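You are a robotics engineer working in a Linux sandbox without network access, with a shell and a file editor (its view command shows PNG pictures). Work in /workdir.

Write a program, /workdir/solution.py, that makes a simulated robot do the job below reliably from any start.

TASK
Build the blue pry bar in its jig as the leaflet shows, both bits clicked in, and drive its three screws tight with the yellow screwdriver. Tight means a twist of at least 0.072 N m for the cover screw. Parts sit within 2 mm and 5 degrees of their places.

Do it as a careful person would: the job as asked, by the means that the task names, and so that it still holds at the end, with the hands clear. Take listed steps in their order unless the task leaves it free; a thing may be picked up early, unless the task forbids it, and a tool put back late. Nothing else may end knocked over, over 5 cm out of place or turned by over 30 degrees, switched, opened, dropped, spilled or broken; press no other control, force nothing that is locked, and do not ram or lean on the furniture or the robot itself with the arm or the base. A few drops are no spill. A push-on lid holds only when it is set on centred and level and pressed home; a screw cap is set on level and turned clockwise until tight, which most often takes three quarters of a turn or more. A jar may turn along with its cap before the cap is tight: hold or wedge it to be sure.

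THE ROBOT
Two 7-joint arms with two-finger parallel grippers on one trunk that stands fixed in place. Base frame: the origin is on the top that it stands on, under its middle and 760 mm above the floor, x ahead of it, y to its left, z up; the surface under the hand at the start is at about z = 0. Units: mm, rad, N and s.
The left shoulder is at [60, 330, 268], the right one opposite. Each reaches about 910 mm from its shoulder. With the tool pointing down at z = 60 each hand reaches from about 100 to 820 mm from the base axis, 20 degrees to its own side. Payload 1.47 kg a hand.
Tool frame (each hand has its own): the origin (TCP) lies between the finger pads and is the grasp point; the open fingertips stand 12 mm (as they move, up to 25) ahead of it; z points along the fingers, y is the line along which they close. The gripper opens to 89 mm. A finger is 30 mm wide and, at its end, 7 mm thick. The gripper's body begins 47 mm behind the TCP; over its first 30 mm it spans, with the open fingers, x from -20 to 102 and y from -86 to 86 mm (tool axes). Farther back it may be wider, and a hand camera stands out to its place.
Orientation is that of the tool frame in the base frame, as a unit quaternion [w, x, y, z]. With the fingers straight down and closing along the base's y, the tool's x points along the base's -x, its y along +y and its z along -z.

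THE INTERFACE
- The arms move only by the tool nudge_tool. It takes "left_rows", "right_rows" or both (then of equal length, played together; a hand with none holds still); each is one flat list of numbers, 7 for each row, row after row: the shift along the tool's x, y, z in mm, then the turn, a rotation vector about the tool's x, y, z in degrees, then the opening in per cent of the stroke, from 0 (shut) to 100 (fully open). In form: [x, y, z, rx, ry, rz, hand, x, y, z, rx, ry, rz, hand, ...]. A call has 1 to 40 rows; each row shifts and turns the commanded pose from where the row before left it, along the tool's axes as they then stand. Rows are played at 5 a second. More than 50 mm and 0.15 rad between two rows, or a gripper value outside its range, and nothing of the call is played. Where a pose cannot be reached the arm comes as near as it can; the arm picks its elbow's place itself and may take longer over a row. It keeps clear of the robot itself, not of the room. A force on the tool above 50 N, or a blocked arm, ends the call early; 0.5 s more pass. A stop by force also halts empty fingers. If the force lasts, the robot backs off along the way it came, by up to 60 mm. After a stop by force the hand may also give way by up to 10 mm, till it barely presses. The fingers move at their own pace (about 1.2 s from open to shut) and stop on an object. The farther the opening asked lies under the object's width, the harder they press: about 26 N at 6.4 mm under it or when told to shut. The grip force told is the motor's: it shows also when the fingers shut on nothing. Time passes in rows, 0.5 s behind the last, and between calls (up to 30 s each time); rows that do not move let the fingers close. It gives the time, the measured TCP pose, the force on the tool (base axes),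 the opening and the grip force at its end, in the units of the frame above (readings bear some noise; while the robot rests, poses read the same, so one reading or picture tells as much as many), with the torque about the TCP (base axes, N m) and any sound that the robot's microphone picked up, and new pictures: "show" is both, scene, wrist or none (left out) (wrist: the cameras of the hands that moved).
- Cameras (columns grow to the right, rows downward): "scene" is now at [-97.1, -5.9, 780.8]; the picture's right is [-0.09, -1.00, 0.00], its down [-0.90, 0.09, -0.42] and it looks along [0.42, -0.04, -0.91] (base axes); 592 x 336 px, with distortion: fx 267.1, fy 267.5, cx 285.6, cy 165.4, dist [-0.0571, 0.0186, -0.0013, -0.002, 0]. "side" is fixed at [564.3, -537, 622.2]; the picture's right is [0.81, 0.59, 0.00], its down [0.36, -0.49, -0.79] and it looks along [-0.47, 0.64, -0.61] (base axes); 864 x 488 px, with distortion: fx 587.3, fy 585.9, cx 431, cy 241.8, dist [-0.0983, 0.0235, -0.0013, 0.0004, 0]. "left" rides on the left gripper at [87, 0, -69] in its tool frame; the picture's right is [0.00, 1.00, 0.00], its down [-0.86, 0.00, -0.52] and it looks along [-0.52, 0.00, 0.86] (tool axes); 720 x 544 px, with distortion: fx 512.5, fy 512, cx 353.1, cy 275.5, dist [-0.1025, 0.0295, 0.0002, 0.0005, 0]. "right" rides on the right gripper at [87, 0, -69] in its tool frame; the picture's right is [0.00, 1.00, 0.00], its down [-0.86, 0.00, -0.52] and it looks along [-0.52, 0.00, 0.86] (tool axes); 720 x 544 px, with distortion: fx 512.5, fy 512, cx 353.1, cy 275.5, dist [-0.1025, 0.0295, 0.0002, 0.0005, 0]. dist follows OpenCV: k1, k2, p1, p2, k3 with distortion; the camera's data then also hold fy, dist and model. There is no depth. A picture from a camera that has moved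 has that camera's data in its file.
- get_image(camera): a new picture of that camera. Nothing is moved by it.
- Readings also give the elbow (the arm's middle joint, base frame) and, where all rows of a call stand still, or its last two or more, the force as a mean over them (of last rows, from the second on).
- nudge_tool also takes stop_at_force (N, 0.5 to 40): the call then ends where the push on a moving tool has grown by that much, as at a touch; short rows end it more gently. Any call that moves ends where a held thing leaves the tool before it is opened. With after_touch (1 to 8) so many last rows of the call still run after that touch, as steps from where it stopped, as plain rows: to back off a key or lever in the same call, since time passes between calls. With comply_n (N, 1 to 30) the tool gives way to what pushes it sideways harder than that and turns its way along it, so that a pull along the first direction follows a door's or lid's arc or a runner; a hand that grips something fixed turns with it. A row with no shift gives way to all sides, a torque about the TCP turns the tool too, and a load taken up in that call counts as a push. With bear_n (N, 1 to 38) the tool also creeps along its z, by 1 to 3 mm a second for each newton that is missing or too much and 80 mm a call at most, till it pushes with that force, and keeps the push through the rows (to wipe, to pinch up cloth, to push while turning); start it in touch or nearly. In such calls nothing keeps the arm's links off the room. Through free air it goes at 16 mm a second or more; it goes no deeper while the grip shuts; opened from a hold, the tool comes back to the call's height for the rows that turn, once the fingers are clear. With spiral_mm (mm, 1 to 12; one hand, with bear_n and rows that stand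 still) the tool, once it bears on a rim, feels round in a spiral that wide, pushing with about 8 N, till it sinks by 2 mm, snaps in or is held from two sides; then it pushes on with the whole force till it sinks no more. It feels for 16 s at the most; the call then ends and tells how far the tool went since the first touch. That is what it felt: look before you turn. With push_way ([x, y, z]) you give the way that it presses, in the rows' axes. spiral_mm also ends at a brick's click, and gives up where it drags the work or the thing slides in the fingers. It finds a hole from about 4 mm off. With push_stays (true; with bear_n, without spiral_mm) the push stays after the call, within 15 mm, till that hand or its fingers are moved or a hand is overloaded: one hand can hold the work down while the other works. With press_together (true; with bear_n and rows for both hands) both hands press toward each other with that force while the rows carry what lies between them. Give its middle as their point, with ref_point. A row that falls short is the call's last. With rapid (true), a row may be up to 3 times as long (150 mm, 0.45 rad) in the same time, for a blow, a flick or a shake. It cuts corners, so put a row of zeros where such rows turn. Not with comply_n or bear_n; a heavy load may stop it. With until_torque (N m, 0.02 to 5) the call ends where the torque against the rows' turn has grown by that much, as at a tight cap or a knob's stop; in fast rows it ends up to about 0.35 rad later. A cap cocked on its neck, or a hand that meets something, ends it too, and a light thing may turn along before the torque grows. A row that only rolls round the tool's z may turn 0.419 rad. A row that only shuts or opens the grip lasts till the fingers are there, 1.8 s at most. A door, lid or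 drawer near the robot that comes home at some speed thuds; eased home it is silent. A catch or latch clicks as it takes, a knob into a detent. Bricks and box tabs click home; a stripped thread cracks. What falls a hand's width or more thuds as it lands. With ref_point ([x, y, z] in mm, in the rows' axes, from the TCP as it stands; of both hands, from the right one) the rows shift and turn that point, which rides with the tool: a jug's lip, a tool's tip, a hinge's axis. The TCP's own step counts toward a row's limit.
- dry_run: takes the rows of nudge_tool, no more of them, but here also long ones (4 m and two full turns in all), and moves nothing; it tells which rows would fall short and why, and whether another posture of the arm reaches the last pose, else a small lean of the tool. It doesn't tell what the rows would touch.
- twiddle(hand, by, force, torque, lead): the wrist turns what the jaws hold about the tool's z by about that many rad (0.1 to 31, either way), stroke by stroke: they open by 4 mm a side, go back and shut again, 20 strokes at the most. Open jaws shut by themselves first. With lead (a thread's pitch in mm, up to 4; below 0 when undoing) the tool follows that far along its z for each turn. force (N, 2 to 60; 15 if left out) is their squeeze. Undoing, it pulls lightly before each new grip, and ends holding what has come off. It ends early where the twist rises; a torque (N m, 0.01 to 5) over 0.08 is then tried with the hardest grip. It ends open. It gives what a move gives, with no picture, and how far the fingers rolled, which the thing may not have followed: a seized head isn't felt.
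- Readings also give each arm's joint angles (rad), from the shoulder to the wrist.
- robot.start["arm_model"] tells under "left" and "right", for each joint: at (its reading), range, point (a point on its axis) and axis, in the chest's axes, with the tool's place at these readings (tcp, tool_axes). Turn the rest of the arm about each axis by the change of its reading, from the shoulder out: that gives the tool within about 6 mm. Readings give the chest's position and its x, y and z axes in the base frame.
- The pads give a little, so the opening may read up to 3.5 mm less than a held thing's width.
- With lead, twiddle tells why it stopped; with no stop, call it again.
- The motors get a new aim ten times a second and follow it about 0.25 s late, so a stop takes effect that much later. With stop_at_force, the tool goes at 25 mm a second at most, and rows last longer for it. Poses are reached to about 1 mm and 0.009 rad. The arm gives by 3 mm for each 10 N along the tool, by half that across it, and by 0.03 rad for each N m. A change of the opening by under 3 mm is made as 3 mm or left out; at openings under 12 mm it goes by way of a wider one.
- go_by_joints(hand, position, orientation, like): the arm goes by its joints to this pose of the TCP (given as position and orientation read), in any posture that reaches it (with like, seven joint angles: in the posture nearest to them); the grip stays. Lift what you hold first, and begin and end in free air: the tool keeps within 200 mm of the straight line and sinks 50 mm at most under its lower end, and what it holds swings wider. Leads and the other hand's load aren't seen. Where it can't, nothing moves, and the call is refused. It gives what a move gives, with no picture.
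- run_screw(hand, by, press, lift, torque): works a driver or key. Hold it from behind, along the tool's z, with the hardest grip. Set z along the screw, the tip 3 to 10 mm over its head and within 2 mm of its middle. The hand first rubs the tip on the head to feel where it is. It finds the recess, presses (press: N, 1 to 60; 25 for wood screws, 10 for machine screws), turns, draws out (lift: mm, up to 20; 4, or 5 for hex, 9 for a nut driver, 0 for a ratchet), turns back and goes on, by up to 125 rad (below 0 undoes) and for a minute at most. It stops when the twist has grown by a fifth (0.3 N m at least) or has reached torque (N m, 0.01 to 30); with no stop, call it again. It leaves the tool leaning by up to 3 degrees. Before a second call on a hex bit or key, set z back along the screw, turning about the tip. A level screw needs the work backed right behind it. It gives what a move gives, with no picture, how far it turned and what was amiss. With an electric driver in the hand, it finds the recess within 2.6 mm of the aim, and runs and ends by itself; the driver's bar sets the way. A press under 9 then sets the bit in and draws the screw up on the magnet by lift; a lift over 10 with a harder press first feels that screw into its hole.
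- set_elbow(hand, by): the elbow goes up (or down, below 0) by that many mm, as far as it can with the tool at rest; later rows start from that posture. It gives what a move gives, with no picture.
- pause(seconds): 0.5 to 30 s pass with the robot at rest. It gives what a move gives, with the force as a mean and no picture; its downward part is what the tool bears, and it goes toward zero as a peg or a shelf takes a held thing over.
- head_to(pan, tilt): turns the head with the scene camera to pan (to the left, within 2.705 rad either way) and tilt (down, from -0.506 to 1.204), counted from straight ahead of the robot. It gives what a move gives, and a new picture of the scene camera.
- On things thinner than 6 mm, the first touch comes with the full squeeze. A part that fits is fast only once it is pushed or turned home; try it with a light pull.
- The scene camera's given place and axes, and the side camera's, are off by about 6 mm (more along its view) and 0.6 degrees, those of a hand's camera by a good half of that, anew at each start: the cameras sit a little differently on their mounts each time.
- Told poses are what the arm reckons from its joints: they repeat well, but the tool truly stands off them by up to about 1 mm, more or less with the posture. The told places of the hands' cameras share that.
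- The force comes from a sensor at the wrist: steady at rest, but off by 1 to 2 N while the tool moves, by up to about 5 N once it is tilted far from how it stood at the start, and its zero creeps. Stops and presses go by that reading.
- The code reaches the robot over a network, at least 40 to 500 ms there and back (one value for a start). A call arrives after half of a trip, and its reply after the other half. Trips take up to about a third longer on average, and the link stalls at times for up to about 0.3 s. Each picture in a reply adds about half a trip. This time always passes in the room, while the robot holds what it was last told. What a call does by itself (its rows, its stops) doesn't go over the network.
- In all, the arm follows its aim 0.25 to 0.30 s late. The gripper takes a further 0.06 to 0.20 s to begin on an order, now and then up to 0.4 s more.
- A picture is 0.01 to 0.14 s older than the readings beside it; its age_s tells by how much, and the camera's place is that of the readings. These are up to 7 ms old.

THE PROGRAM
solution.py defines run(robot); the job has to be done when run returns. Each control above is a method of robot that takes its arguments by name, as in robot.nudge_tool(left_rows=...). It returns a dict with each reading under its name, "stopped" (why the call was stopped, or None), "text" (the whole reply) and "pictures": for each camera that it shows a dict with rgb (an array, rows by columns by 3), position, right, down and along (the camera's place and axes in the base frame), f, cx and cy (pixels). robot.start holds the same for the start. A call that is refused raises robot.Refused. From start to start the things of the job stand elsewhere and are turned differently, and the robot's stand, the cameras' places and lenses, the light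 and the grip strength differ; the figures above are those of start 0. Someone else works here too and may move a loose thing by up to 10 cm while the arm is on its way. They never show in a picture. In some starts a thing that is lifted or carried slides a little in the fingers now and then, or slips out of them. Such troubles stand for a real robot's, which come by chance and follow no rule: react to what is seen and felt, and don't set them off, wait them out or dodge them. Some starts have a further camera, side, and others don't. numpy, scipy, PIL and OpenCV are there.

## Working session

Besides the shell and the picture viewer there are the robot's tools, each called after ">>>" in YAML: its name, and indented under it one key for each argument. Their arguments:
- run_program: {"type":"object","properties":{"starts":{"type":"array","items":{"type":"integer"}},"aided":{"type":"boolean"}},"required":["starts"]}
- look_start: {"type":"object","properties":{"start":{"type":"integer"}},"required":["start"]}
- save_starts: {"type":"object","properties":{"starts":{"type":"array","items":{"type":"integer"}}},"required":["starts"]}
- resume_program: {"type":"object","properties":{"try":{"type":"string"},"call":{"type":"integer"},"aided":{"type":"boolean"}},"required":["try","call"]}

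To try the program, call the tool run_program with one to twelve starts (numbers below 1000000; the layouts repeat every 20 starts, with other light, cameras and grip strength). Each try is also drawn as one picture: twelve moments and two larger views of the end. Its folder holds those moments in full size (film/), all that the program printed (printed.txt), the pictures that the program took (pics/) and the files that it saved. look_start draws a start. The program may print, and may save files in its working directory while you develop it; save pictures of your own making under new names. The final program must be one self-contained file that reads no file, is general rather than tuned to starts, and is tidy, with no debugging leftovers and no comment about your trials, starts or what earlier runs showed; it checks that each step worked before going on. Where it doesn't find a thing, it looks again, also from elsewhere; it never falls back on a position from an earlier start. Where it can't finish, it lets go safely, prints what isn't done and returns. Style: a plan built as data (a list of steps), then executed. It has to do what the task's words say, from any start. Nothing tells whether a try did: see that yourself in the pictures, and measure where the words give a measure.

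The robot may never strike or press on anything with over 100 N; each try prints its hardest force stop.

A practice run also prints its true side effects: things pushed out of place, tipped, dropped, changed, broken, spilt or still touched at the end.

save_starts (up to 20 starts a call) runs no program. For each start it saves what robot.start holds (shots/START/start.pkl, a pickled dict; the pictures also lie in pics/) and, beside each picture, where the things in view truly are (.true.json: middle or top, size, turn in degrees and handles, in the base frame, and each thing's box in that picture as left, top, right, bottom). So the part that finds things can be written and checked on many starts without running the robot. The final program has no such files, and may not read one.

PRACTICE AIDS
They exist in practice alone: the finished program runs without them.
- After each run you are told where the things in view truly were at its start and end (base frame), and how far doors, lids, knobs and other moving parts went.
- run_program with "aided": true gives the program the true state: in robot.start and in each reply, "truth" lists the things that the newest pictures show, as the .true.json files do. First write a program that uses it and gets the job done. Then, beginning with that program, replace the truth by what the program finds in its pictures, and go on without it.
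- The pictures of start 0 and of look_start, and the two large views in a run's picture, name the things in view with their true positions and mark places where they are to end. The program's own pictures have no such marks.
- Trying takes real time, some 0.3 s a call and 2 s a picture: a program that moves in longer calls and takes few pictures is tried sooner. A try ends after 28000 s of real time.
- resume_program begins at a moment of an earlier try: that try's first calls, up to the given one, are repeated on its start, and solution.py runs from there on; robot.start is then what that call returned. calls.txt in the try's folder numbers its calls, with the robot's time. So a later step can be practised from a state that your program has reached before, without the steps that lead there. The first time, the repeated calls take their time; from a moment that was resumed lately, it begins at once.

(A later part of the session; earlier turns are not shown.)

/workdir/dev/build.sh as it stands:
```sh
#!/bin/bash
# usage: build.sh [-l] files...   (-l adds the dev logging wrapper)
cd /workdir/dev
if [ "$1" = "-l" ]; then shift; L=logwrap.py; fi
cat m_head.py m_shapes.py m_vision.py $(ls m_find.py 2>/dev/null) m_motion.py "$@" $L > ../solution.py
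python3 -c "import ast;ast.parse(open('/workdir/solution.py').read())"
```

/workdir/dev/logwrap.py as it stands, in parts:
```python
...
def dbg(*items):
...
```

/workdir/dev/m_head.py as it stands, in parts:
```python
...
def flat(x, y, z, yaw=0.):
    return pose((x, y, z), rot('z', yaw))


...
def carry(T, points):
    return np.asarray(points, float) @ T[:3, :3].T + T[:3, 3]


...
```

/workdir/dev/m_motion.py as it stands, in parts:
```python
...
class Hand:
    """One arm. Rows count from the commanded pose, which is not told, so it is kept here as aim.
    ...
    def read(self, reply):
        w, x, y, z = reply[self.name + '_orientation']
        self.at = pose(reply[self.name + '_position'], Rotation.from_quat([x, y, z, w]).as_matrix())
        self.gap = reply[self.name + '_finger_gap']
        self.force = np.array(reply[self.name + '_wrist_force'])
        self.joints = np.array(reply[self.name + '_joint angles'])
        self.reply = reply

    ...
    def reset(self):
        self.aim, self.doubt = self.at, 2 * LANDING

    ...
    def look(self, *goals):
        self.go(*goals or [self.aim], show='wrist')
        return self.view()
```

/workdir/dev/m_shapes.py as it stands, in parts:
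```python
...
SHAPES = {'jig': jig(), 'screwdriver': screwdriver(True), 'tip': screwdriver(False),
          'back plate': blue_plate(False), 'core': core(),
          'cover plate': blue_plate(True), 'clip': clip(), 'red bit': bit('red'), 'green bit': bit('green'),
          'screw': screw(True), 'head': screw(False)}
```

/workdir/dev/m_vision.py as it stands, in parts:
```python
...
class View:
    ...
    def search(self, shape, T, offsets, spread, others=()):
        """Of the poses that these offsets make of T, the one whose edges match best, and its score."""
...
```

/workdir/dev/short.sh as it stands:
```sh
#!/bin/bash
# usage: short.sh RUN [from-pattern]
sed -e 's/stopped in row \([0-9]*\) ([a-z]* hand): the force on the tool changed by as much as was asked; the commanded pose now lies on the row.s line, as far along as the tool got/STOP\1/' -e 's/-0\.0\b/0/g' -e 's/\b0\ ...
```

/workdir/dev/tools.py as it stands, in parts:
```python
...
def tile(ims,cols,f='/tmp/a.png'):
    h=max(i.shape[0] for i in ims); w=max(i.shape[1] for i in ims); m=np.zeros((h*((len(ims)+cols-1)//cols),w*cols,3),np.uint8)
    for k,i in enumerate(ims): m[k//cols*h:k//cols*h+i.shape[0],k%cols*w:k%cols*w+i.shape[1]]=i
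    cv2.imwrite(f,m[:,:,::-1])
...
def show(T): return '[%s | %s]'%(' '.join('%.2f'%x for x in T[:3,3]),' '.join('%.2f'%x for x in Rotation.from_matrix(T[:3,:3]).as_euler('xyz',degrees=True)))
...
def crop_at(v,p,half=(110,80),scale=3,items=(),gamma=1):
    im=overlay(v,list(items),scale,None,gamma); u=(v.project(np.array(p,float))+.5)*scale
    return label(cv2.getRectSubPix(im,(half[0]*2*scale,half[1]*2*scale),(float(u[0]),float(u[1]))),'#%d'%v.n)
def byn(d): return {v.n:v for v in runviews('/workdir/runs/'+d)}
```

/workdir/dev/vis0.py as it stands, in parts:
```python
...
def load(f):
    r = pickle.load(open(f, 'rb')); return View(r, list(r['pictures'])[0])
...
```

>>> resume_program:
  try: "017_start13"
  call: 188

```text
start 13: the program ran to its end; ended at 627 s after 39 calls; force stops 0; side effects: pb driver is still touched; picture: runs/020_start13/film.png
truly, at the start (base frame, mm): pry bar jig middle [235.0, -150.0, 15.0], turned -90.0 degrees; pry bar back plate middle [238.0, 118.0, 24.0], turned -85.0 degrees; pry bar core middle [280.0, 116.0, 19.0], turned -85.0 degrees; pry bar cover plate middle [321.0, 126.0, 17.0], turned -85.0 degrees; pocket clip middle [190.0, 183.0, 19.0], turned -85.0 degrees; red banded bit middle [195.0, 129.0, 19.0], turned -85.0 degrees; green banded bit middle [197.0, 98.0, 19.0], turned -85.0 degrees; cover screw middle [200.0, 65.0, 18.0], turned -85.0 degrees; cover screw middle [203.0, 37.0, 18.0], turned -85.0 degrees; cover screw middle [206.0, 9.0, 18.0], turned -85.0 degrees; pry bar leaflet middle [475.0, -50.0, 133.0], turned -90.0 degrees; steel parts dish middle [360.0, 355.0, 21.0], turned -90.0 degrees; parts board middle [259.0, 114.0, 11.0], turned -85.0 degrees; cross screwdriver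 middle [327.0, -213.0, 15.0], turned -91.0 degrees; wallet middle [660.0, 120.0, 9.0], turned -83.0 degrees; vernier calliper middle [219.0, 402.0, 3.0], turned -90.0 degrees
truly, at the end (base frame, mm): pry bar jig middle [235.0, -150.0, 15.0], turned -90.0 degrees; pry bar back plate middle [235.0, -137.0, 30.0], turned -90.0 degrees; pry bar core middle [235.0, -151.0, 29.0], turned -90.0 degrees; pry bar cover plate middle [235.0, -137.0, 33.0], turned -90.0 degrees; pocket clip middle [235.0, -91.0, 38.0], turned -86.0 degrees; red banded bit middle [235.0, -147.0, 30.0], turned -90.0 degrees; green banded bit middle [235.0, -177.0, 30.0], turned -90.0 degrees; cover screw middle [235.0, -126.0, 34.0], turned -177.0 degrees; cover screw middle [234.0, -72.0, 33.0], turned 57.0 degrees; cover screw middle [213.0, -16.0, 8.0], turned -168.0 degrees; cross screwdriver middle [233.0, -121.0, 329.0], turned -172.0 degrees; pry bar cover plate middle [424.0, 558.0, 26.0], turned -94.0 degrees; pocket pry bar middle [423.0, 546.0, 22.0], turned -94.0 degrees; kitchen scale middle [405.0, 546.0, 9.0], turned -90.0 degrees; pry bar leaflet middle [475.0, -50.0, 133.0], turned -90.0 degrees; surface cleaner bottle trigger middle [691.0, 679.0, 180.0], turned to -0.0 degrees (shut 0.0, open 20.0)
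truly, parts that move: calliper slide slides from 0 (shut) to 100 (open) mm: -0 at the start, -0 to -0 on the way, -0 at the end; surface cleaner bottle trigger turns from 0 (shut) to 20 (open) degrees: -0 at the start, -0 to -0 on the way, -0 at the end
Stopped because the right hand stopped short: out of reach. Not done: drive the middle screw tight; drive the front screw tight; slide the jig back; put the screwdriver back; take the hands clear.
```

```bash
cd /workdir; dev/short.sh 020_start13 . 1400
```

```text
#188 == step 13 ('rear screw',) cpu 1
#192 driver 1.02 [328.5 -111.9 14.7|0.1 0.3 -92.0] 0.33 [310.4 -111.8 9.5|0 0 -83.9]
#200 calibrated left 0.94 [0.7 2.6 -5.8|0 0 0]
#201   first 0.64 [328.3 -110.3 16.8|0 0.3 -90.9] 0.25 [328.4 -210.1 15.4|0 -0.3 92.1]
#202   second 0.68 [328.1 -109.9 17.5|0 2.7 -91.1]
#206   gripped 0.97 29.10 [0, 0.6, 1.3]
#208   driver 0.64 [-83.4 -0.5 15.1|-179.9 -2.6 0.1]
#214   taken 33.20 [2.7, -1.9, -0.1]
#219   driver 0.64 [0.1 -0.1 -32.2|-30.5 -89.4 -149.6]
#219   jig 0.71 [234.3 -148.7 -0.9|-0.1 0.1 -89.9]
#219   tip [-1.6, -1.2, 171.7] 120.59
#220   driver 0.60 [0.2 -0.1 -32.4|-36.2 -89.4 -143.9]
#220   jig 0.70 [234.4 -148.3 -0.9|-0.1 0.1 -89.9]
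#220   tip [-1.5, -1.4, 171.6] 121.18
#222 time_s: 618.5
left_position: [290.2, 729.7, 329.6]
left_orientation: [0, 0.866, 0.501, 0.001]
left_wrist_force: [0.4, 0.2, 0.7]
left_wrist_torque: [-0.01, 0.07, 0]
left_finger_gap: 54.8
left_grip_force: 0
left_joint angles: [-0.988, -0.065, -0.059, 1.822, -0.003, 1.381, 0.003]
left_elbow: [75.8, 359.9, 563.9]
right_position: [233.0, -73.9, 216.5]
right_orientation: [-0.013, -0.455, 0.891, -0.003]
right_wrist_force: [0, -0.4, -0.9]
right_wrist_torque: [0.06, 0, 0.03]
right_finger_gap: 33.2
right_grip_force: 28.1
right_joint angles: [-0.183, -0.953, 0.911, 2.501, 0.7, 1.429, 2.515]
right_elbow: [-149.1, -248.9, 464.0]
chest position: [0.1, 0, 268.0]
chest axes: [[1.0, 0, 0], [0, 1.0, 0], [0, 0, 1.0]]
head pan, tilt: [0.22, 1.159]
turned: 16.214 {'turned': 16.214}
#224 == step 14 ('middle screw',) cpu 5
#225 TROUBLE the right hand stopped short: out of reach
#226 TROUBLE the right hand stopped short: out of reach
#227 TROUBLE the right hand stopped short: out of reach
```

View /workdir/runs/020_start13/film.png

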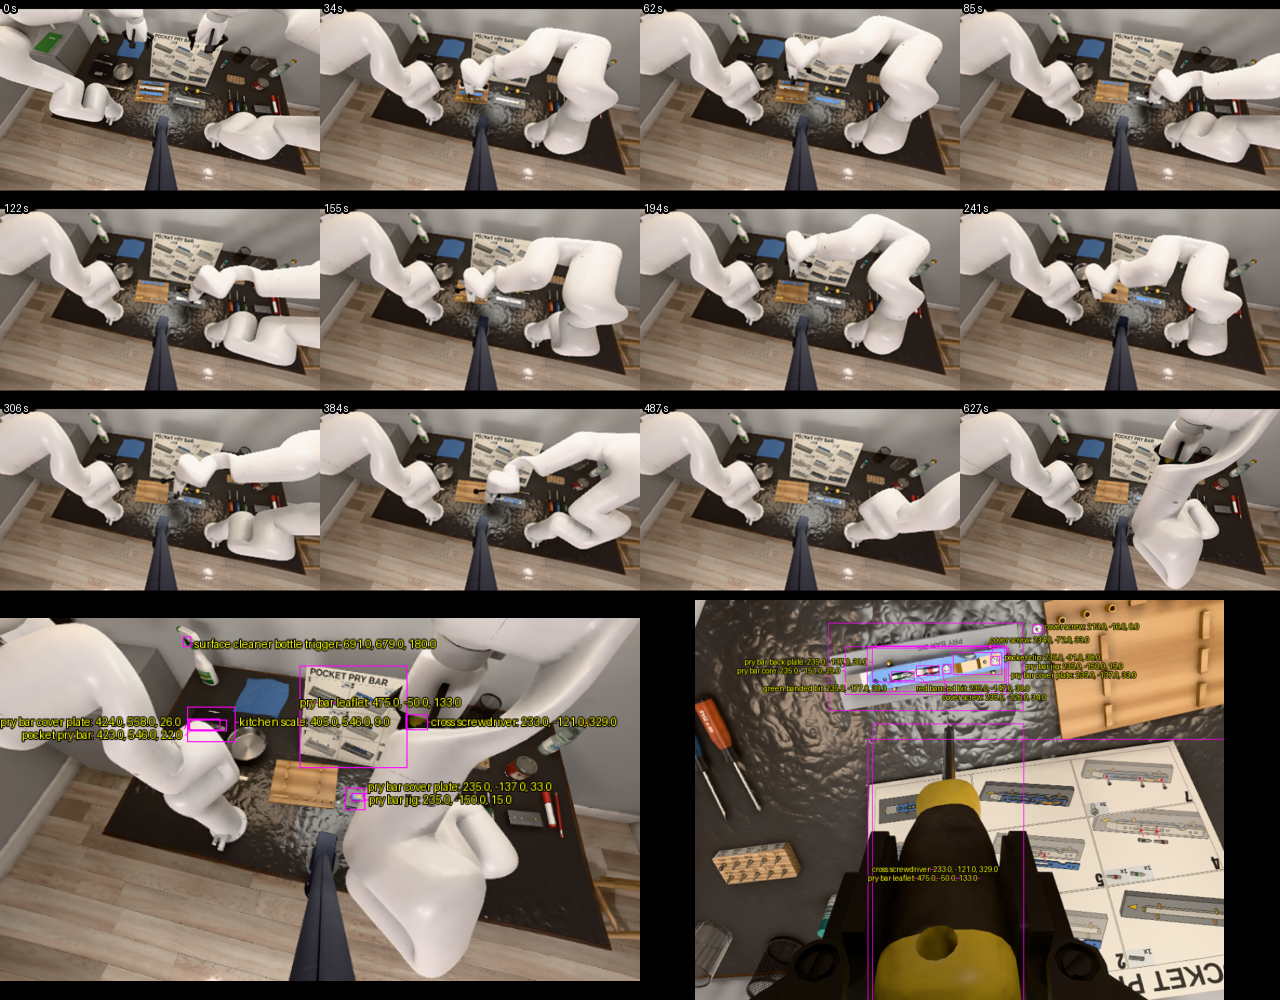

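```bash
cd /workdir; for n in 219 221 222 223 224 225 226; do python3 - $n <<'E'
import re,sys
t=open('/workdir/runs/020_start13/replies.txt').read()
b=re.search(r'^#%s .*?(?=^#\d|\Z)'%sys.argv[1],t,re.S|re.M).group(0).split('\n')
print('\n'.join(l[:600] for l in b if l and not l.startswith(('left','chest','head pan'))))
E
done; tail -12 runs/020_start13/calls.txt
```

```text
#219 nudge_tool {'right_rows': '13 rows, last [0.0, 0.0, 0.0, 0.0, 0.0, 0.0, 0.0]', 'show': 'wrist'}
time_s: 548.3
right_position: [234.5, -71.1, 239.0]
right_orientation: [-0.001, 0.883, 0.469, -0.002]
right_wrist_force: [0.1, -0.6, -1.0]
right_wrist_torque: [0.06, 0.01, 0.03]
right_finger_gap: 33.2
right_grip_force: 27.4
right_joint angles: [0.065, -0.78, 0.73, 2.487, 0.508, 1.326, -0.48]
right_elbow: [-119.9, -306.0, 504.0]
right joints allow a turn about the tool's z of: [3.142, -4.189]
#221 nudge_tool {'right_rows': '2 rows, last [0.0, 0.0, 0.0, 0.0, 0.0, 0.0, 0.0]', 'show': 'wrist'}
time_s: 551.9
right_position: [235.9, -69.1, 219.1]
right_orientation: [-0.001, 0.883, 0.469, -0.002]
right_wrist_force: [0.2, -0.6, -0.9]
right_wrist_torque: [0.08, 0.02, 0.02]
right_finger_gap: 33.2
right_grip_force: 28.1
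right_joint angles: [0.066, -0.759, 0.763, 2.525, 0.525, 1.264, -0.48]
right_elbow: [-116.0, -304.9, 507.0]
right joints allow a turn about the tool's z of: [3.491, -4.189]
#222 run_screw {'hand': 'right', 'by': 40, 'press': 10, 'lift': 4, 'torque': 0.1}
time_s: 618.5
right_position: [233.0, -73.9, 216.5]
right_orientation: [-0.013, -0.455, 0.891, -0.003]
right_wrist_force: [0.0, -0.4, -0.9]
right_wrist_torque: [0.06, 0.0, 0.03]
right_finger_gap: 33.2
right_grip_force: 28.1
right_joint angles: [-0.183, -0.953, 0.911, 2.501, 0.7, 1.429, 2.515]
right_elbow: [-149.1, -248.9, 464.0]
turned: 16.214
#223 nudge_tool {'right_rows': '2 rows, last [0.0, 0.0, 0.0, 0.0, 0.0, 0.0, 0.0]', 'show': 'wrist'}
time_s: 619.6
right_position: [233.2, -73.4, 226.6]
right_orientation: [-0.013, -0.454, 0.891, -0.003]
right_wrist_force: [0.1, -0.5, -1.0]
right_wrist_torque: [0.06, 0.0, 0.02]
right_finger_gap: 33.2
right_grip_force: 28.9
right_joint angles: [-0.182, -0.946, 0.888, 2.478, 0.681, 1.45, 2.524]
right_elbow: [-147.2, -250.8, 465.9]
right joints allow a turn about the tool's z of: [0.698, -6.283]
#224 nudge_tool {'right_rows': '2 rows, last [0.0, 0.0, 0.0, 0.0, 0.0, 0.0, 0.0]'}
time_s: 620.9
right_position: [233.0, -73.8, 246.7]
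right_orientation: [-0.013, -0.454, 0.891, -0.003]
right_wrist_force: [0.3, -0.7, -1.0]
right_wrist_torque: [0.09, 0.03, 0.02]
right_finger_gap: 33.2
right_grip_force: 27.7
right_joint angles: [-0.183, -0.944, 0.852, 2.433, 0.649, 1.499, 2.529]
right_elbow: [-146.0, -251.9, 468.0]
right joints allow a turn about the tool's z of: [0.698, -6.283]
#225 nudge_tool {'right_rows': '27 rows, last [0.0, 0.0, 0.0, 0.0, 0.0, 0.0, 0.0]', 'show': 'wrist'}
time_s: 623.2
right_position: [235.0, -85.7, 259.8]
right_orientation: [-0.012, -0.032, 0.999, -0.003]
right_wrist_force: [0.5, -0.7, -1.2]
right_wrist_torque: [0.09, 0.06, 0.02]
right_finger_gap: 33.2
right_grip_force: 27.9
right_joint angles: [-0.604, -1.374, 0.862, 2.374, 0.89, 1.901, 3.058]
right_elbow: [-147.9, -137.9, 359.1]
right hand out of reach, approached as far as the arm can: row 8 (row 8: the arm would meet the robot's body; short by 1.0 mm and 0.052 rad)
right joints allow a turn about the tool's z of: [0.0, -6.283]
#226 nudge_tool {'right_rows': '37 rows, last [0.0, 0.0, 0.0, 0.0, 0.0, 0.0, 0.0]'}
time_s: 626.2
right_position: [236.4, -120.3, 400.2]
right_orientation: [-0.01, 0.08, 0.997, 0.0]
right_wrist_force: [0.3, -0.6, -1.2]
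right_wrist_torque: [0.07, 0.04, 0.03]
right_finger_gap: 33.2
right_grip_force: 27.9
right_joint angles: [-0.935, -1.278, 0.592, 1.99, 0.735, 2.244, 3.061]
right_elbow: [-75.1, -97.0, 394.8]
right hand out of reach, approached as far as the arm can: row 7 (row 7: the arm would meet the robot's body; short by 8.0 mm and 0.052 rad)
right joints allow a turn about the tool's z of: [0.0, -6.283]
216 540.1 s nudge_tool
217 541.4 s nudge_tool
218 545.0 s go_by_joints
219 548.3 s nudge_tool
220 550.1 s nudge_tool
221 551.9 s nudge_tool
222 618.5 s run_screw
223 619.6 s nudge_tool
224 620.9 s nudge_tool
225 623.2 s nudge_tool
226 626.2 s nudge_tool
227 627.4 s nudge_tool
```

```bash
cd /workdir; cat > /tmp/v.py <<'E'
exec(open('/workdir/dev/tools.py').read())
V=byn('020_start13')
ims=[]
for n in (219,220,221,223,225):
    v=V[n]; st=v.reply['state']; held=st['hands']['right']['held']
    tip=carry(v.tool@held,(204,0,0)); print(n,tip.round(1))
    ims.append(crop_at(v,(235,-72,41),(70,50),4))
tile(ims,3)
E
timeout 100 python3 /tmp/v.py; python3 -c "
import json
for t in json.load(open('/workdir/runs/020_start13/truth.json'))[:2]: print(t)"; ls runs/020_start13
```

```text
219 [234.1 -71.6  67.2]
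220 [233.3 -69.1  54.1]
221 [233.2 -69.6  47.5]
223 [231.7 -75.9  55. ]
225 [232.5 -88.1  88.2]
calls.txt
dbg.txt
film
film.png
pics
printed.txt
replies.txt
solution.py
state13.pkl
state14.pkl
v190.pkl
v191.pkl
v192.pkl
v198.pkl
v199.pkl
v200.pkl
v201.pkl
v202.pkl
v208.pkl
v219.pkl
v220.pkl
v221.pkl
v223.pkl
v225.pklTraceback (most recent call last):
  File "<string>", line 3, in <module>
    for t in json.load(open('/workdir/runs/020_start13/truth.json'))[:2]: print(t)
                       ~~~~^^^^^^^^^^^^^^^^^^^^^^^^^^^^^^^^^^^^^^^^
FileNotFoundError: [Errno 2] No such file or directory: '/workdir/runs/020_start13/truth.json'
```

View /tmp/a.png

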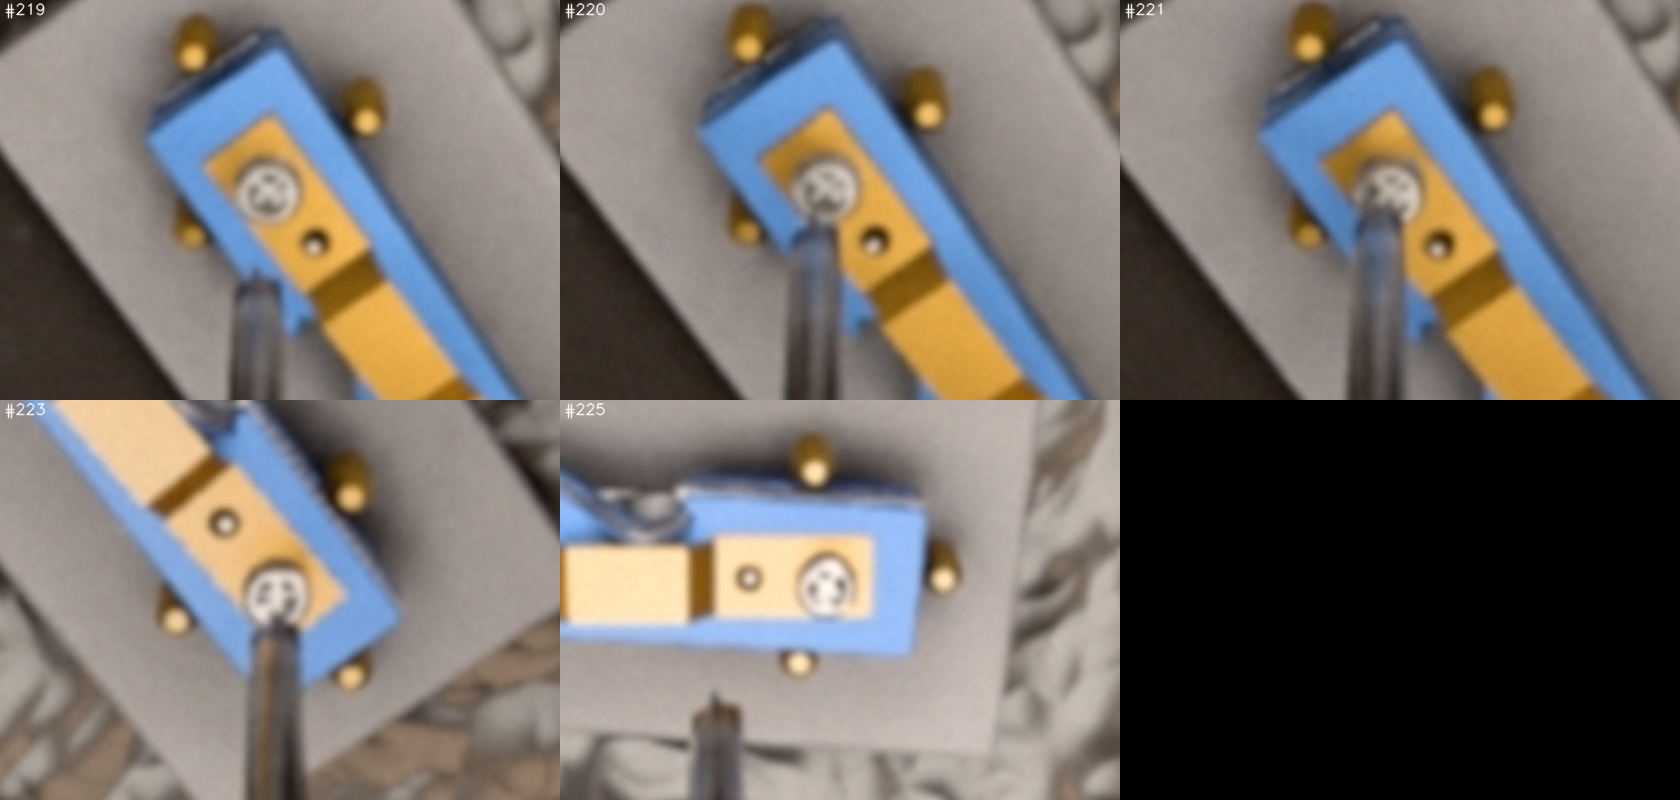

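```bash
cd /workdir; cat > dev/x_drive.py <<'E'


def run(robot):
    h = Hand(robot, 'right'); h.opening = 0
    for k in range(3):
        r = robot.run_screw(hand='right', by=40, press=10, lift=4, torque=.1)
        dbg(k, r['stopped'], [l for l in r['text'].split('\n') if not l.startswith(('left', 'chest', 'head'))], [k for k in r if k not in robot.start])
        h.read(r); h.reset()
        v = h.look()
        dbg([(t['name'], t['centre'], t['yaw'], t['foot_top_z']) for t in robot.truth if 'screw' in t['name'] or 'clip' in t['name']])
E
dev/build.sh -l m_job.py x_drive.py
```

```text
(no output)
```

>>> resume_program:
  try: "020_start13"
  call: 222
  aided: true

```text
start 13: the program ran to its end; ended at 667 s after 6 calls; force stops 0; side effects: pb driver is still touched; picture: runs/021_start13/film.png
truly, at the start (base frame, mm): pry bar jig middle [235.0, -150.0, 15.0], turned -90.0 degrees; pry bar back plate middle [238.0, 118.0, 24.0], turned -85.0 degrees; pry bar core middle [280.0, 116.0, 19.0], turned -85.0 degrees; pry bar cover plate middle [321.0, 126.0, 17.0], turned -85.0 degrees; pocket clip middle [190.0, 183.0, 19.0], turned -85.0 degrees; red banded bit middle [195.0, 129.0, 19.0], turned -85.0 degrees; green banded bit middle [197.0, 98.0, 19.0], turned -85.0 degrees; cover screw middle [200.0, 65.0, 18.0], turned -85.0 degrees; cover screw middle [203.0, 37.0, 18.0], turned -85.0 degrees; cover screw middle [206.0, 9.0, 18.0], turned -85.0 degrees; pry bar leaflet middle [475.0, -50.0, 133.0], turned -90.0 degrees; steel parts dish middle [360.0, 355.0, 21.0], turned -90.0 degrees; parts board middle [259.0, 114.0, 11.0], turned -85.0 degrees; cross screwdriver middle [327.0, -213.0, 15.0], turned -91.0 degrees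; wallet middle [660.0, 120.0, 9.0], turned -83.0 degrees; vernier calliper middle [219.0, 402.0, 3.0], turned -90.0 degrees
truly, at the end (base frame, mm): pry bar jig middle [235.0, -150.0, 15.0], turned -90.0 degrees; pry bar back plate middle [235.0, -137.0, 30.0], turned -90.0 degrees; pry bar core middle [235.0, -151.0, 29.0], turned -90.0 degrees; pry bar cover plate middle [235.0, -137.0, 33.0], turned -90.0 degrees; pocket clip middle [235.0, -91.0, 38.0], turned -87.0 degrees; red banded bit middle [235.0, -147.0, 30.0], turned -90.0 degrees; green banded bit middle [235.0, -177.0, 30.0], turned -90.0 degrees; cover screw middle [235.0, -126.0, 34.0], turned -177.0 degrees; cover screw middle [235.0, -71.0, 32.0], turned -109.0 degrees; cover screw middle [213.0, -16.0, 8.0], turned -168.0 degrees; cross screwdriver middle [231.0, -69.0, 139.0], turned 168.0 degrees; pry bar leaflet middle [475.0, -50.0, 133.0], turned -90.0 degrees; parts board middle [259.0, 114.0, 11.0], turned -85.0 degrees; socket-end screw middle [427.0, 607.0, 25.0], turned -94.0 degrees; notch screw middle [426.0, 582.0, 25.0], turned -94.0 degrees; pry bar cover plate middle [424.0, 558.0, 26.0], turned -94.0 degrees
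truly, parts that move: calliper slide slides from 0 (shut) to 100 (open) mm: -0 at the start, -0 to -0 on the way, -0 at the end
```

```bash
cd /workdir; dev/short.sh 021_start13 . 1400
```

```text
#1 0 the twist has grown ['time_s: 642.1', 'right_position: [234.9, -72.9, 209.4]', 'right_orientation: [-0.014, -0.672, 0.741, -0.007]', 'right_wrist_force: [0.1, -0.6, 0.6]', 'right_wrist_torque: [0.06, 0.01, 0.02]', 'right_finger_gap: 33.2', 'right_grip_force: 27.7', 'right_joint angles: [0.016, -0.773, 0.817, 2.531, 0.545, 1.276, 2.145]', 'right_elbow: [-119.1, -293.8, 503.0]', 'turned: 8.779', 'stopped: the twist has grown'] []
#2 [('pocket clip', [235.0, -91.0, 38.0], -86.0, [35.0, 40.0]), ('cover screw', [235.0, -126.0, 34.0], -177.0, [26.0, 42.0]), ('cover screw', [235.0, -72.0, 32.0], -84.0, [24.0, 40.0]), ('cover screw', [213.0, -16.0, 8.0], -168.0, [0, 16.0]), ('cross screwdriver', [234.0, -77.0, 139.0], -90.0, [37.0, 242.0]), ('socket-end screw', [427.0, 607.0, 25.0], -94.0, [21.0, 30.0]), ('notch screw', [426.0, 582.0, 25.0], -94.0, [21.0, 30.0])]
#3 1 the twist has grown ['time_s: 656.4', 'right_position: [235.3, -69.8, 209.7]', 'right_orientation: [-0.019, 0.137, 0.99, 0.001]', 'right_wrist_force: [0.2, -1.0, 0.4]', 'right_wrist_torque: [0.12, 0.05, 0.03]', 'right_finger_gap: 33.2', 'right_grip_force: 27.7', 'right_joint angles: [1.04, -0.511, -0.079, 2.567, -0.003, 1.1, -1.892]', 'right_elbow: [14.0, -415.9, 548.9]', 'turned: 0.07', 'stopped: the twist has grown'] []
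#4 [('pocket clip', [235.0, -91.0, 38.0], -87.0, [35.0, 40.0]), ('cover screw', [235.0, -126.0, 34.0], -177.0, [26.0, 42.0]), ('cover screw', [235.0, -72.0, 32.0], -97.0, [24.0, 40.0]), ('cover screw', [213.0, -16.0, 8.0], -168.0, [0, 16.0]), ('cross screwdriver', [231.0, -70.0, 139.0], -179.0, [36.0, 242.0]), ('socket-end screw', [427.0, 607.0, 25.0], -94.0, [21.0, 30.0]), ('notch screw', [426.0, 582.0, 25.0], -94.0, [21.0, 30.0])]
#5 2 the twist has grown ['time_s: 665.5', 'right_position: [235.5, -70.0, 209.6]', 'right_orientation: [-0.019, 0.245, 0.969, 0.003]', 'right_wrist_force: [0.1, -0.6, 0.6]', 'right_wrist_torque: [0.07, 0.07, 0.03]', 'right_finger_gap: 33.2', 'right_grip_force: 27.3', 'right_joint angles: [0.993, -0.518, -0.037, 2.574, 0.023, 1.093, -1.695]', 'right_elbow: [6.9, -413.9, 549.0]', 'turned: 0.07', 'stopped: the twist has grown'] []
#6 [('pocket clip', [235.0, -91.0, 38.0], -87.0, [35.0, 40.0]), ('cover screw', [235.0, -126.0, 34.0], -177.0, [26.0, 42.0]), ('cover screw', [235.0, -71.0, 32.0], -109.0, [24.0, 40.0]), ('cover screw', [213.0, -16.0, 8.0], -168.0, [0, 16.0]), ('cross screwdriver', [231.0, -69.0, 139.0], 168.0, [36.0, 242.0]), ('socket-end screw', [427.0, 607.0, 25.0], -94.0, [21.0, 30.0]), ('notch screw', [426.0, 582.0, 25.0], -94.0, [21.0, 30.0])]
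```

```bash
cd /workdir; cat > dev/x_drive.py <<'E'


def run(robot):
    h = Hand(robot, 'right'); h.opening = 0
    def info(r):
        t = [t for t in robot.truth if t['name'] == 'cover screw' and t['centre'][1] > -90 and t['centre'][1] < -50]
        return (np.round(r['right_wrist_torque'], 4).tolist(), r['right_wrist_force'], r['right_position'], 'J7 %.1f' % np.degrees(r['right_joint angles'][6]), t and t[0]['yaw'], r['stopped'])
    r = robot.nudge_tool(right_rows=[0.] * 21, show='wrist'); dbg('free', *info(r))
    r = robot.nudge_tool(right_rows=[0.] * 35, bear_n=10, show='wrist'); dbg('press', *info(r))
    for k in range(22):
        r = robot.nudge_tool(right_rows=[0, 0, 0, 0, 0, 1, 0] * 2 + [0.] * 21, bear_n=10, show='wrist'); dbg(k, *info(r))
E
dev/build.sh -l m_job.py x_drive.py; sed -n 221,226p runs/021_start13/calls.txt
```

```text
221 551.9 s nudge_tool
222 615.9 s run_screw
223 642.1 s run_screw
224 643.3 s nudge_tool
225 656.4 s run_screw
226 657.5 s nudge_tool
```

>>> resume_program:
  try: "021_start13"
  call: 223
  aided: true

```text
start 13: the program ran to its end; ended at 686 s after 24 calls; force stops 0; side effects: pb driver is still touched; picture: runs/022_start13/film.png
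truly, at the start (base frame, mm): pry bar jig middle [235.0, -150.0, 15.0], turned -90.0 degrees; pry bar back plate middle [238.0, 118.0, 24.0], turned -85.0 degrees; pry bar core middle [280.0, 116.0, 19.0], turned -85.0 degrees; pry bar cover plate middle [321.0, 126.0, 17.0], turned -85.0 degrees; pocket clip middle [190.0, 183.0, 19.0], turned -85.0 degrees; red banded bit middle [195.0, 129.0, 19.0], turned -85.0 degrees; green banded bit middle [197.0, 98.0, 19.0], turned -85.0 degrees; cover screw middle [200.0, 65.0, 18.0], turned -85.0 degrees; cover screw middle [203.0, 37.0, 18.0], turned -85.0 degrees; cover screw middle [206.0, 9.0, 18.0], turned -85.0 degrees; pry bar leaflet middle [475.0, -50.0, 133.0], turned -90.0 degrees; steel parts dish middle [360.0, 355.0, 21.0], turned -90.0 degrees; parts board middle [259.0, 114.0, 11.0], turned -85.0 degrees; cross screwdriver middle [327.0, -213.0, 15.0], turned -91.0 degrees; wallet middle [660.0, 120.0, 9.0], turned -83.0 degrees; vernier calliper middle [219.0, 402.0, 3.0], turned -90.0 degrees
truly, at the end (base frame, mm): pry bar jig middle [235.0, -150.0, 15.0], turned -90.0 degrees; pry bar back plate middle [235.0, -137.0, 30.0], turned -91.0 degrees; pry bar core middle [235.0, -151.0, 29.0], turned -90.0 degrees; pry bar cover plate middle [235.0, -137.0, 33.0], turned -90.0 degrees; pocket clip middle [235.0, -91.0, 38.0], turned -88.0 degrees; red banded bit middle [235.0, -147.0, 30.0], turned -90.0 degrees; green banded bit middle [235.0, -177.0, 30.0], turned -90.0 degrees; cover screw middle [235.0, -126.0, 34.0], turned -178.0 degrees; cover screw middle [236.0, -72.0, 32.0], turned -123.0 degrees; cover screw middle [213.0, -16.0, 8.0], turned -168.0 degrees; cross screwdriver middle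 [232.0, -74.0, 139.0], turned -128.0 degrees; pry bar leaflet middle [475.0, -50.0, 133.0], turned -90.0 degrees; parts board middle [259.0, 114.0, 11.0], turned -85.0 degrees; socket-end screw middle [427.0, 607.0, 25.0], turned -94.0 degrees; notch screw middle [426.0, 582.0, 25.0], turned -94.0 degrees; pry bar cover plate middle [424.0, 558.0, 26.0], turned -94.0 degrees
```

```bash
cd /workdir; dev/short.sh 022_start13 . 200; grep -v '^left\|^chest\|^head\|^right_\|^time\|^right joints' runs/022_start13/replies.txt | cut -c1-220 | head -20
```

```text
#1 free [0.05, 0, 0.03] [0, -0.7, 0] [234.7, -72.7, 209.6] J7 122.9 -84.00 None
#2 press [-0.03, 0.18, 0.04] [-0.6, -1.4, 8.1] [235.3, -72.0, 209.7] J7 123.0 -84.00 None
#3 0 [-0.07, 0.18, 0.04] [-0.6, -1.4, 10.1] [234.5, -72.2, 209.7] J7 124.7 -84.00 None
#4 1 [-0.02, 0.19, 0.11] [-1.1, -1.2, 7.8] [235.6, -71.9, 209.7] J7 126.2 -84.00 None
#5 2 [0.03, 0.16, 0.12] [-0.8, -1.1, 8.0] [234.3, -72.4, 209.6] J7 127.7 -86.00 None
#6 3 [0.14, 0.21, 0.14] [-1.3, -0.5, 7.9] [235.4, -71.5, 209.5] J7 129.3 -88.00 None
#7 4 [-0.01, 0.23, 0.15] [-1.0, -1.3, 10.2] [235.2, -71.8, 209.5] J7 131.0 -90.00 None
#8 5 [0.04, 0.14, 0.14] [-0.7, -0.7, 8.1] [234.1, -71.3, 209.5] J7 133.0 -92.00 None
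#9 6 [0, 0.29, 0.15] [-1.3, -0.8, 9.8] [235.0, -70.6, 209.7] J7 134.8 -94.00 None
#10 7 [0.08, 0.21, 0.15] [-0.8, -0.8, 10.1] [234.8, -71.8, 209.5] J7 136.2 -96.00 None
#11 8 [0.05, 0.31, 0.16] [-1.6, -0.5, 9.7] [235.6, -70.5, 209.5] J7 138.1 -98.00 None
#12 9 [0.22, 0.28, 0.19] [-0.9, -0.1, 7.7] [234.6, -71.8, 209.4] J7 139.5 -100.00 None
#13 10 [0.11, 0.27, 0.18] [-1.3, -0.5, 9.5] [235.4, -71.4, 209.6] J7 141.0 -101.00 None
#14 11 [0.06, 0.32, 0.19] [-1.6, -0.5, 9.9] [235.5, -71.0, 209.5] J7 143.1 -104.00 None
#15 12 [0.15, 0.24, 0.21] [-1.3, 0.1, 9.6] [235.0, -71.7, 209.6] J7 144.4 -105.00 None
#16 13 [0.21, 0.21, 0.21] [-1.1, 0, 9.4] [235.3, -71.2, 209.6] J7 146.1 -107.00 None
#17 14 [0.21, 0.22, 0.22] [-1.3, 0.3, 9.5] [234.2, -70.9, 209.4] J7 148.0 -109.00 None
#18 15 [0.21, 0.29, 0.24] [-1.5, -0.1, 9.7] [234.7, -70.9, 209.4] J7 149.6 -111.00 None
#19 16 [0.22, 0.23, 0.25] [-1.2, 0.2, 9.2] [234.4, -71.1, 209.4] J7 151.3 -113.00 None
#20 17 [0.22, 0.25, 0.27] [-1.2, -0.1, 9.3] [235.2, -71.1, 209.6] J7 153.0 -115.00 None
#21 18 [0.21, 0.22, 0.28] [-0.9, 0.2, 9.2] [235.1, -71.1, 209.6] J7 154.5 -117.00 None
#22 19 [0.28, 0.15, 0.29] [-0.5, 0.5, 7.2] [234.8, -71.1, 209.6] J7 156.2 -119.00 None
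#23 20 [0.23, 0.19, 0.31] [-0.9, 0.3, 9.4] [234.5, -70.9, 209.5] J7 158.0 -121.00 None
#24 21 [0.25, 0.19, 0.32] [-0.9, 0.2, 9.4] [234.9, -70.9, 209.5] J7 159.6 -123.00 None
#1 nudge_tool {'right_rows': '3 rows, last [0.0, 0.0, 0.0, 0.0, 0.0, 0.0, 0.0]', 'show': 'wrist'}
#2 nudge_tool {'right_rows': '5 rows, last [0.0, 0.0, 0.0, 0.0, 0.0, 0.0, 0.0]', 'bear_n': 10, 'show': 'wrist'}
#3 nudge_tool {'right_rows': '5 rows, last [0.0, 0.0, 0.0, 0.0, 0.0, 0.0, 0.0]', 'bear_n': 10, 'show': 'wrist'}
#4 nudge_tool {'right_rows': '5 rows, last [0.0, 0.0, 0.0, 0.0, 0.0, 0.0, 0.0]', 'bear_n': 10, 'show': 'wrist'}
#5 nudge_tool {'right_rows': '5 rows, last [0.0, 0.0, 0.0, 0.0, 0.0, 0.0, 0.0]', 'bear_n': 10, 'show': 'wrist'}
#6 nudge_tool {'right_rows': '5 rows, last [0.0, 0.0, 0.0, 0.0, 0.0, 0.0, 0.0]', 'bear_n': 10, 'show': 'wrist'}
#7 nudge_tool {'right_rows': '5 rows, last [0.0, 0.0, 0.0, 0.0, 0.0, 0.0, 0.0]', 'bear_n': 10, 'show': 'wrist'}
#8 nudge_tool {'right_rows': '5 rows, last [0.0, 0.0, 0.0, 0.0, 0.0, 0.0, 0.0]', 'bear_n': 10, 'show': 'wrist'}
#9 nudge_tool {'right_rows': '5 rows, last [0.0, 0.0, 0.0, 0.0, 0.0, 0.0, 0.0]', 'bear_n': 10, 'show': 'wrist'}
#10 nudge_tool {'right_rows': '5 rows, last [0.0, 0.0, 0.0, 0.0, 0.0, 0.0, 0.0]', 'bear_n': 10, 'show': 'wrist'}
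#11 nudge_tool {'right_rows': '5 rows, last [0.0, 0.0, 0.0, 0.0, 0.0, 0.0, 0.0]', 'bear_n': 10, 'show': 'wrist'}
#12 nudge_tool {'right_rows': '5 rows, last [0.0, 0.0, 0.0, 0.0, 0.0, 0.0, 0.0]', 'bear_n': 10, 'show': 'wrist'}
#13 nudge_tool {'right_rows': '5 rows, last [0.0, 0.0, 0.0, 0.0, 0.0, 0.0, 0.0]', 'bear_n': 10, 'show': 'wrist'}
#14 nudge_tool {'right_rows': '5 rows, last [0.0, 0.0, 0.0, 0.0, 0.0, 0.0, 0.0]', 'bear_n': 10, 'show': 'wrist'}
#15 nudge_tool {'right_rows': '5 rows, last [0.0, 0.0, 0.0, 0.0, 0.0, 0.0, 0.0]', 'bear_n': 10, 'show': 'wrist'}
#16 nudge_tool {'right_rows': '5 rows, last [0.0, 0.0, 0.0, 0.0, 0.0, 0.0, 0.0]', 'bear_n': 10, 'show': 'wrist'}
#17 nudge_tool {'right_rows': '5 rows, last [0.0, 0.0, 0.0, 0.0, 0.0, 0.0, 0.0]', 'bear_n': 10, 'show': 'wrist'}
#18 nudge_tool {'right_rows': '5 rows, last [0.0, 0.0, 0.0, 0.0, 0.0, 0.0, 0.0]', 'bear_n': 10, 'show': 'wrist'}
#19 nudge_tool {'right_rows': '5 rows, last [0.0, 0.0, 0.0, 0.0, 0.0, 0.0, 0.0]', 'bear_n': 10, 'show': 'wrist'}
#20 nudge_tool {'right_rows': '5 rows, last [0.0, 0.0, 0.0, 0.0, 0.0, 0.0, 0.0]', 'bear_n': 10, 'show': 'wrist'}
```

```bash
cd /workdir; cat > dev/x_drive.py <<'E'


def run(robot):
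    h = Hand(robot, 'right'); h.opening = 0
    for tq in (.14, .14, .3, .4, .5, .7):
        r = robot.run_screw(hand='right', by=40, press=10, lift=4, torque=tq)
        dbg(tq, r['stopped'], [l for l in r['text'].split('\n') if not l.startswith(('left', 'chest', 'head', 'right_elbow', 'right_finger', 'right_grip'))])
        h.read(r); h.reset()
        v = h.look()
        dbg([(t['name'], t['centre'], t['yaw'], t['foot_top_z']) for t in robot.truth if t['name'] == 'cover screw' and -90 < t['centre'][1] < -50 or 'jig' in t['name']])
E
dev/build.sh -l m_job.py x_drive.py
```

```text
(no output)
```

>>> resume_program:
  try: "021_start13"
  call: 222
  aided: true

```text
start 13: the program ran to its end; ended at 697 s after 12 calls; force stops 0; side effects: pb driver is still touched; picture: runs/023_start13/film.png
truly, at the start (base frame, mm): pry bar jig middle [235.0, -150.0, 15.0], turned -90.0 degrees; pry bar back plate middle [238.0, 118.0, 24.0], turned -85.0 degrees; pry bar core middle [280.0, 116.0, 19.0], turned -85.0 degrees; pry bar cover plate middle [321.0, 126.0, 17.0], turned -85.0 degrees; pocket clip middle [190.0, 183.0, 19.0], turned -85.0 degrees; red banded bit middle [195.0, 129.0, 19.0], turned -85.0 degrees; green banded bit middle [197.0, 98.0, 19.0], turned -85.0 degrees; cover screw middle [200.0, 65.0, 18.0], turned -85.0 degrees; cover screw middle [203.0, 37.0, 18.0], turned -85.0 degrees; cover screw middle [206.0, 9.0, 18.0], turned -85.0 degrees; pry bar leaflet middle [475.0, -50.0, 133.0], turned -90.0 degrees; steel parts dish middle [360.0, 355.0, 21.0], turned -90.0 degrees; parts board middle [259.0, 114.0, 11.0], turned -85.0 degrees; cross screwdriver middle [327.0, -213.0, 15.0], turned -91.0 degrees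; wallet middle [660.0, 120.0, 9.0], turned -83.0 degrees; vernier calliper middle [219.0, 402.0, 3.0], turned -90.0 degrees
truly, at the end (base frame, mm): pry bar jig middle [235.0, -150.0, 15.0], turned -90.0 degrees; pry bar back plate middle [235.0, -137.0, 30.0], turned -90.0 degrees; pry bar core middle [235.0, -151.0, 29.0], turned -90.0 degrees; pry bar cover plate middle [235.0, -137.0, 33.0], turned -90.0 degrees; pocket clip middle [236.0, -91.0, 38.0], turned -87.0 degrees; red banded bit middle [235.0, -147.0, 30.0], turned -90.0 degrees; green banded bit middle [235.0, -177.0, 30.0], turned -90.0 degrees; cover screw middle [235.0, -126.0, 34.0], turned -178.0 degrees; cover screw middle [235.0, -71.0, 32.0], turned 176.0 degrees; cover screw middle [213.0, -16.0, 8.0], turned -168.0 degrees; cross screwdriver middle [236.0, -66.0, 139.0], turned 70.0 degrees; pry bar leaflet middle [475.0, -50.0, 133.0], turned -90.0 degrees; parts board middle [259.0, 114.0, 11.0], turned -85.0 degrees; socket-end screw middle [427.0, 607.0, 25.0], turned -94.0 degrees; notch screw middle [426.0, 582.0, 25.0], turned -94.0 degrees; pry bar cover plate middle [424.0, 558.0, 26.0], turned -94.0 degrees
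```

```bash
cd /workdir; dev/short.sh 023_start13 . 700
```

```text
#1 0.14 the twist has grown ['time_s: 642.3', 'right_position: [233.9, -72.8, 209.5]', 'right_orientation: [-0.011, -0.638, 0.77, -0.01]', 'right_wrist_force: [0.3, -0.8, 0.8]', 'right_wrist_torque: [0.09, 0.02, 0.03]', 'right_joint angles: [-0.005, -0.799, 0.834, 2.532, 0.564, 1.286, 2.218]', 'turned: 8.762', 'stopped: the twist has grown']
#2 [('pry bar jig', [235.0, -150.0, 15.0], -90.0, [0, 29.0]), ('cover screw', [235.0, -72.0, 32.0], -97.0, [24.0, 40.0])]
#3 0.14 the twist has grown ['time_s: 656.6', 'right_position: [235.6, -70.0, 209.7]', 'right_orientation: [-0.018, 0.188, 0.982, 0.003]', 'right_wrist_force: [0.2, -0.5, 0.7]', 'right_wrist_torque: [0.06, 0.04, 0.03]', 'right_joint angles: [1.016, -0.517, -0.056, 2.573, 0.009, 1.094, -1.799]', 'turned: 0.07', 'stopped: the twist has grown']
#4 [('pry bar jig', [235.0, -150.0, 15.0], -90.0, [0, 29.0]), ('cover screw', [235.0, -71.0, 32.0], -111.0, [24.0, 40.0])]
#5 0.30 the twist has grown ['time_s: 666.0', 'right_position: [236.1, -69.9, 209.7]', 'right_orientation: [-0.017, 0.355, 0.935, 0.006]', 'right_wrist_force: [0.3, -0.6, 0.4]', 'right_wrist_torque: [0.09, 0.04, 0.03]', 'right_joint angles: [0.942, -0.525, 0.007, 2.581, 0.045, 1.084, -1.487]', 'turned: 0.07', 'stopped: the twist has grown']
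#6 [('pry bar jig', [235.0, -150.0, 15.0], -90.0, [0, 29.0]), ('cover screw', [235.0, -71.0, 32.0], -128.0, [24.0, 40.0])]
#7 0.40 the twist has grown ['time_s: 675.4', 'right_position: [236.2, -70.3, 209.6]', 'right_orientation: [-0.016, 0.484, 0.875, 0.009]', 'right_wrist_force: [0.2, -0.8, 0.4]', 'right_wrist_torque: [0.1, 0.03, 0.04]', 'right_joint angles: [0.883, -0.538, 0.063, 2.592, 0.075, 1.073, -1.229]', 'turned: 0.07', 'stopped: the twist has grown']
#8 [('pry bar jig', [235.0, -150.0, 15.0], -90.0, [0, 29.0]), ('cover screw', [235.0, -71.0, 32.0], -144.0, [24.0, 40.0])]
#9 0.50 the twist has grown ['time_s: 685.9', 'right_position: [236.6, -69.9, 209.6]', 'right_orientation: [-0.015, 0.595, 0.803, 0.01]', 'right_wrist_force: [0.2, -0.5, 0.5]', 'right_wrist_torque: [0.07, 0.02, 0.03]', 'right_joint angles: [0.827, -0.545, 0.117, 2.595, 0.101, 1.07, -0.986]', 'turned: 0.052', 'stopped: the twist has grown']
#10 [('pry bar jig', [235.0, -150.0, 15.0], -90.0, [0, 29.0]), ('cover screw', [236.0, -71.0, 32.0], -159.0, [24.0, 40.0])]
#11 0.70 the twist has grown ['time_s: 695.9', 'right_position: [235.2, -69.4, 209.6]', 'right_orientation: [-0.007, 0.768, 0.64, 0.016]', 'right_wrist_force: [-0.2, -0.7, 0.2]', 'right_wrist_torque: [0.08, -0.01, 0.04]', 'right_joint angles: [0.728, -0.571, 0.225, 2.609, 0.145, 1.061, -0.536]', 'turned: 0.07', 'stopped: the twist has grown']
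#12 [('pry bar jig', [235.0, -150.0, 15.0], -90.0, [0, 29.0]), ('cover screw', [235.0, -71.0, 32.0], 176.0, [24.0, 40.0])]
```

```bash
cd /workdir
cat > /tmp/v.py <<'E'
exec(open('/workdir/dev/tools.py').read())
V=byn('017_start13')
T=flat(201.3,64.5,11.3)
ims=[crop_at(V[157],carry(T,(0,0,14)),(26,26),10,[(SHAPES['head'],T)]),crop_at(V[158],carry(T,(0,0,14)),(26,26),10,[(SHAPES['head'],T)])]
for n in (167,):
    v=V[n]; held=V[170].reply['state']['hands']['right']['held']; T=v.tool@held; print(show(held))
    ims.append(cv2.resize(crop_at(v,carry(T,(0,0,9)),(52,52),10,[(SHAPES['screw'],T)]),None,fx=.5,fy=.5,interpolation=cv2.INTER_AREA))
ims+=[crop_at(V[157],carry(flat(201.3,64.5,11.3),(0,0,14)),(26,26),10),crop_at(V[158],carry(flat(201.3,64.5,11.3),(0,0,14)),(26,26),10),crop_at(v,carry(T,(0,0,9)),(52,52),5)]
tile(ims,3)
E
timeout 100 python3 /tmp/v.py
```

```text
[1.05 0.44 34.96 | 179.87 0.32 0.11]
```

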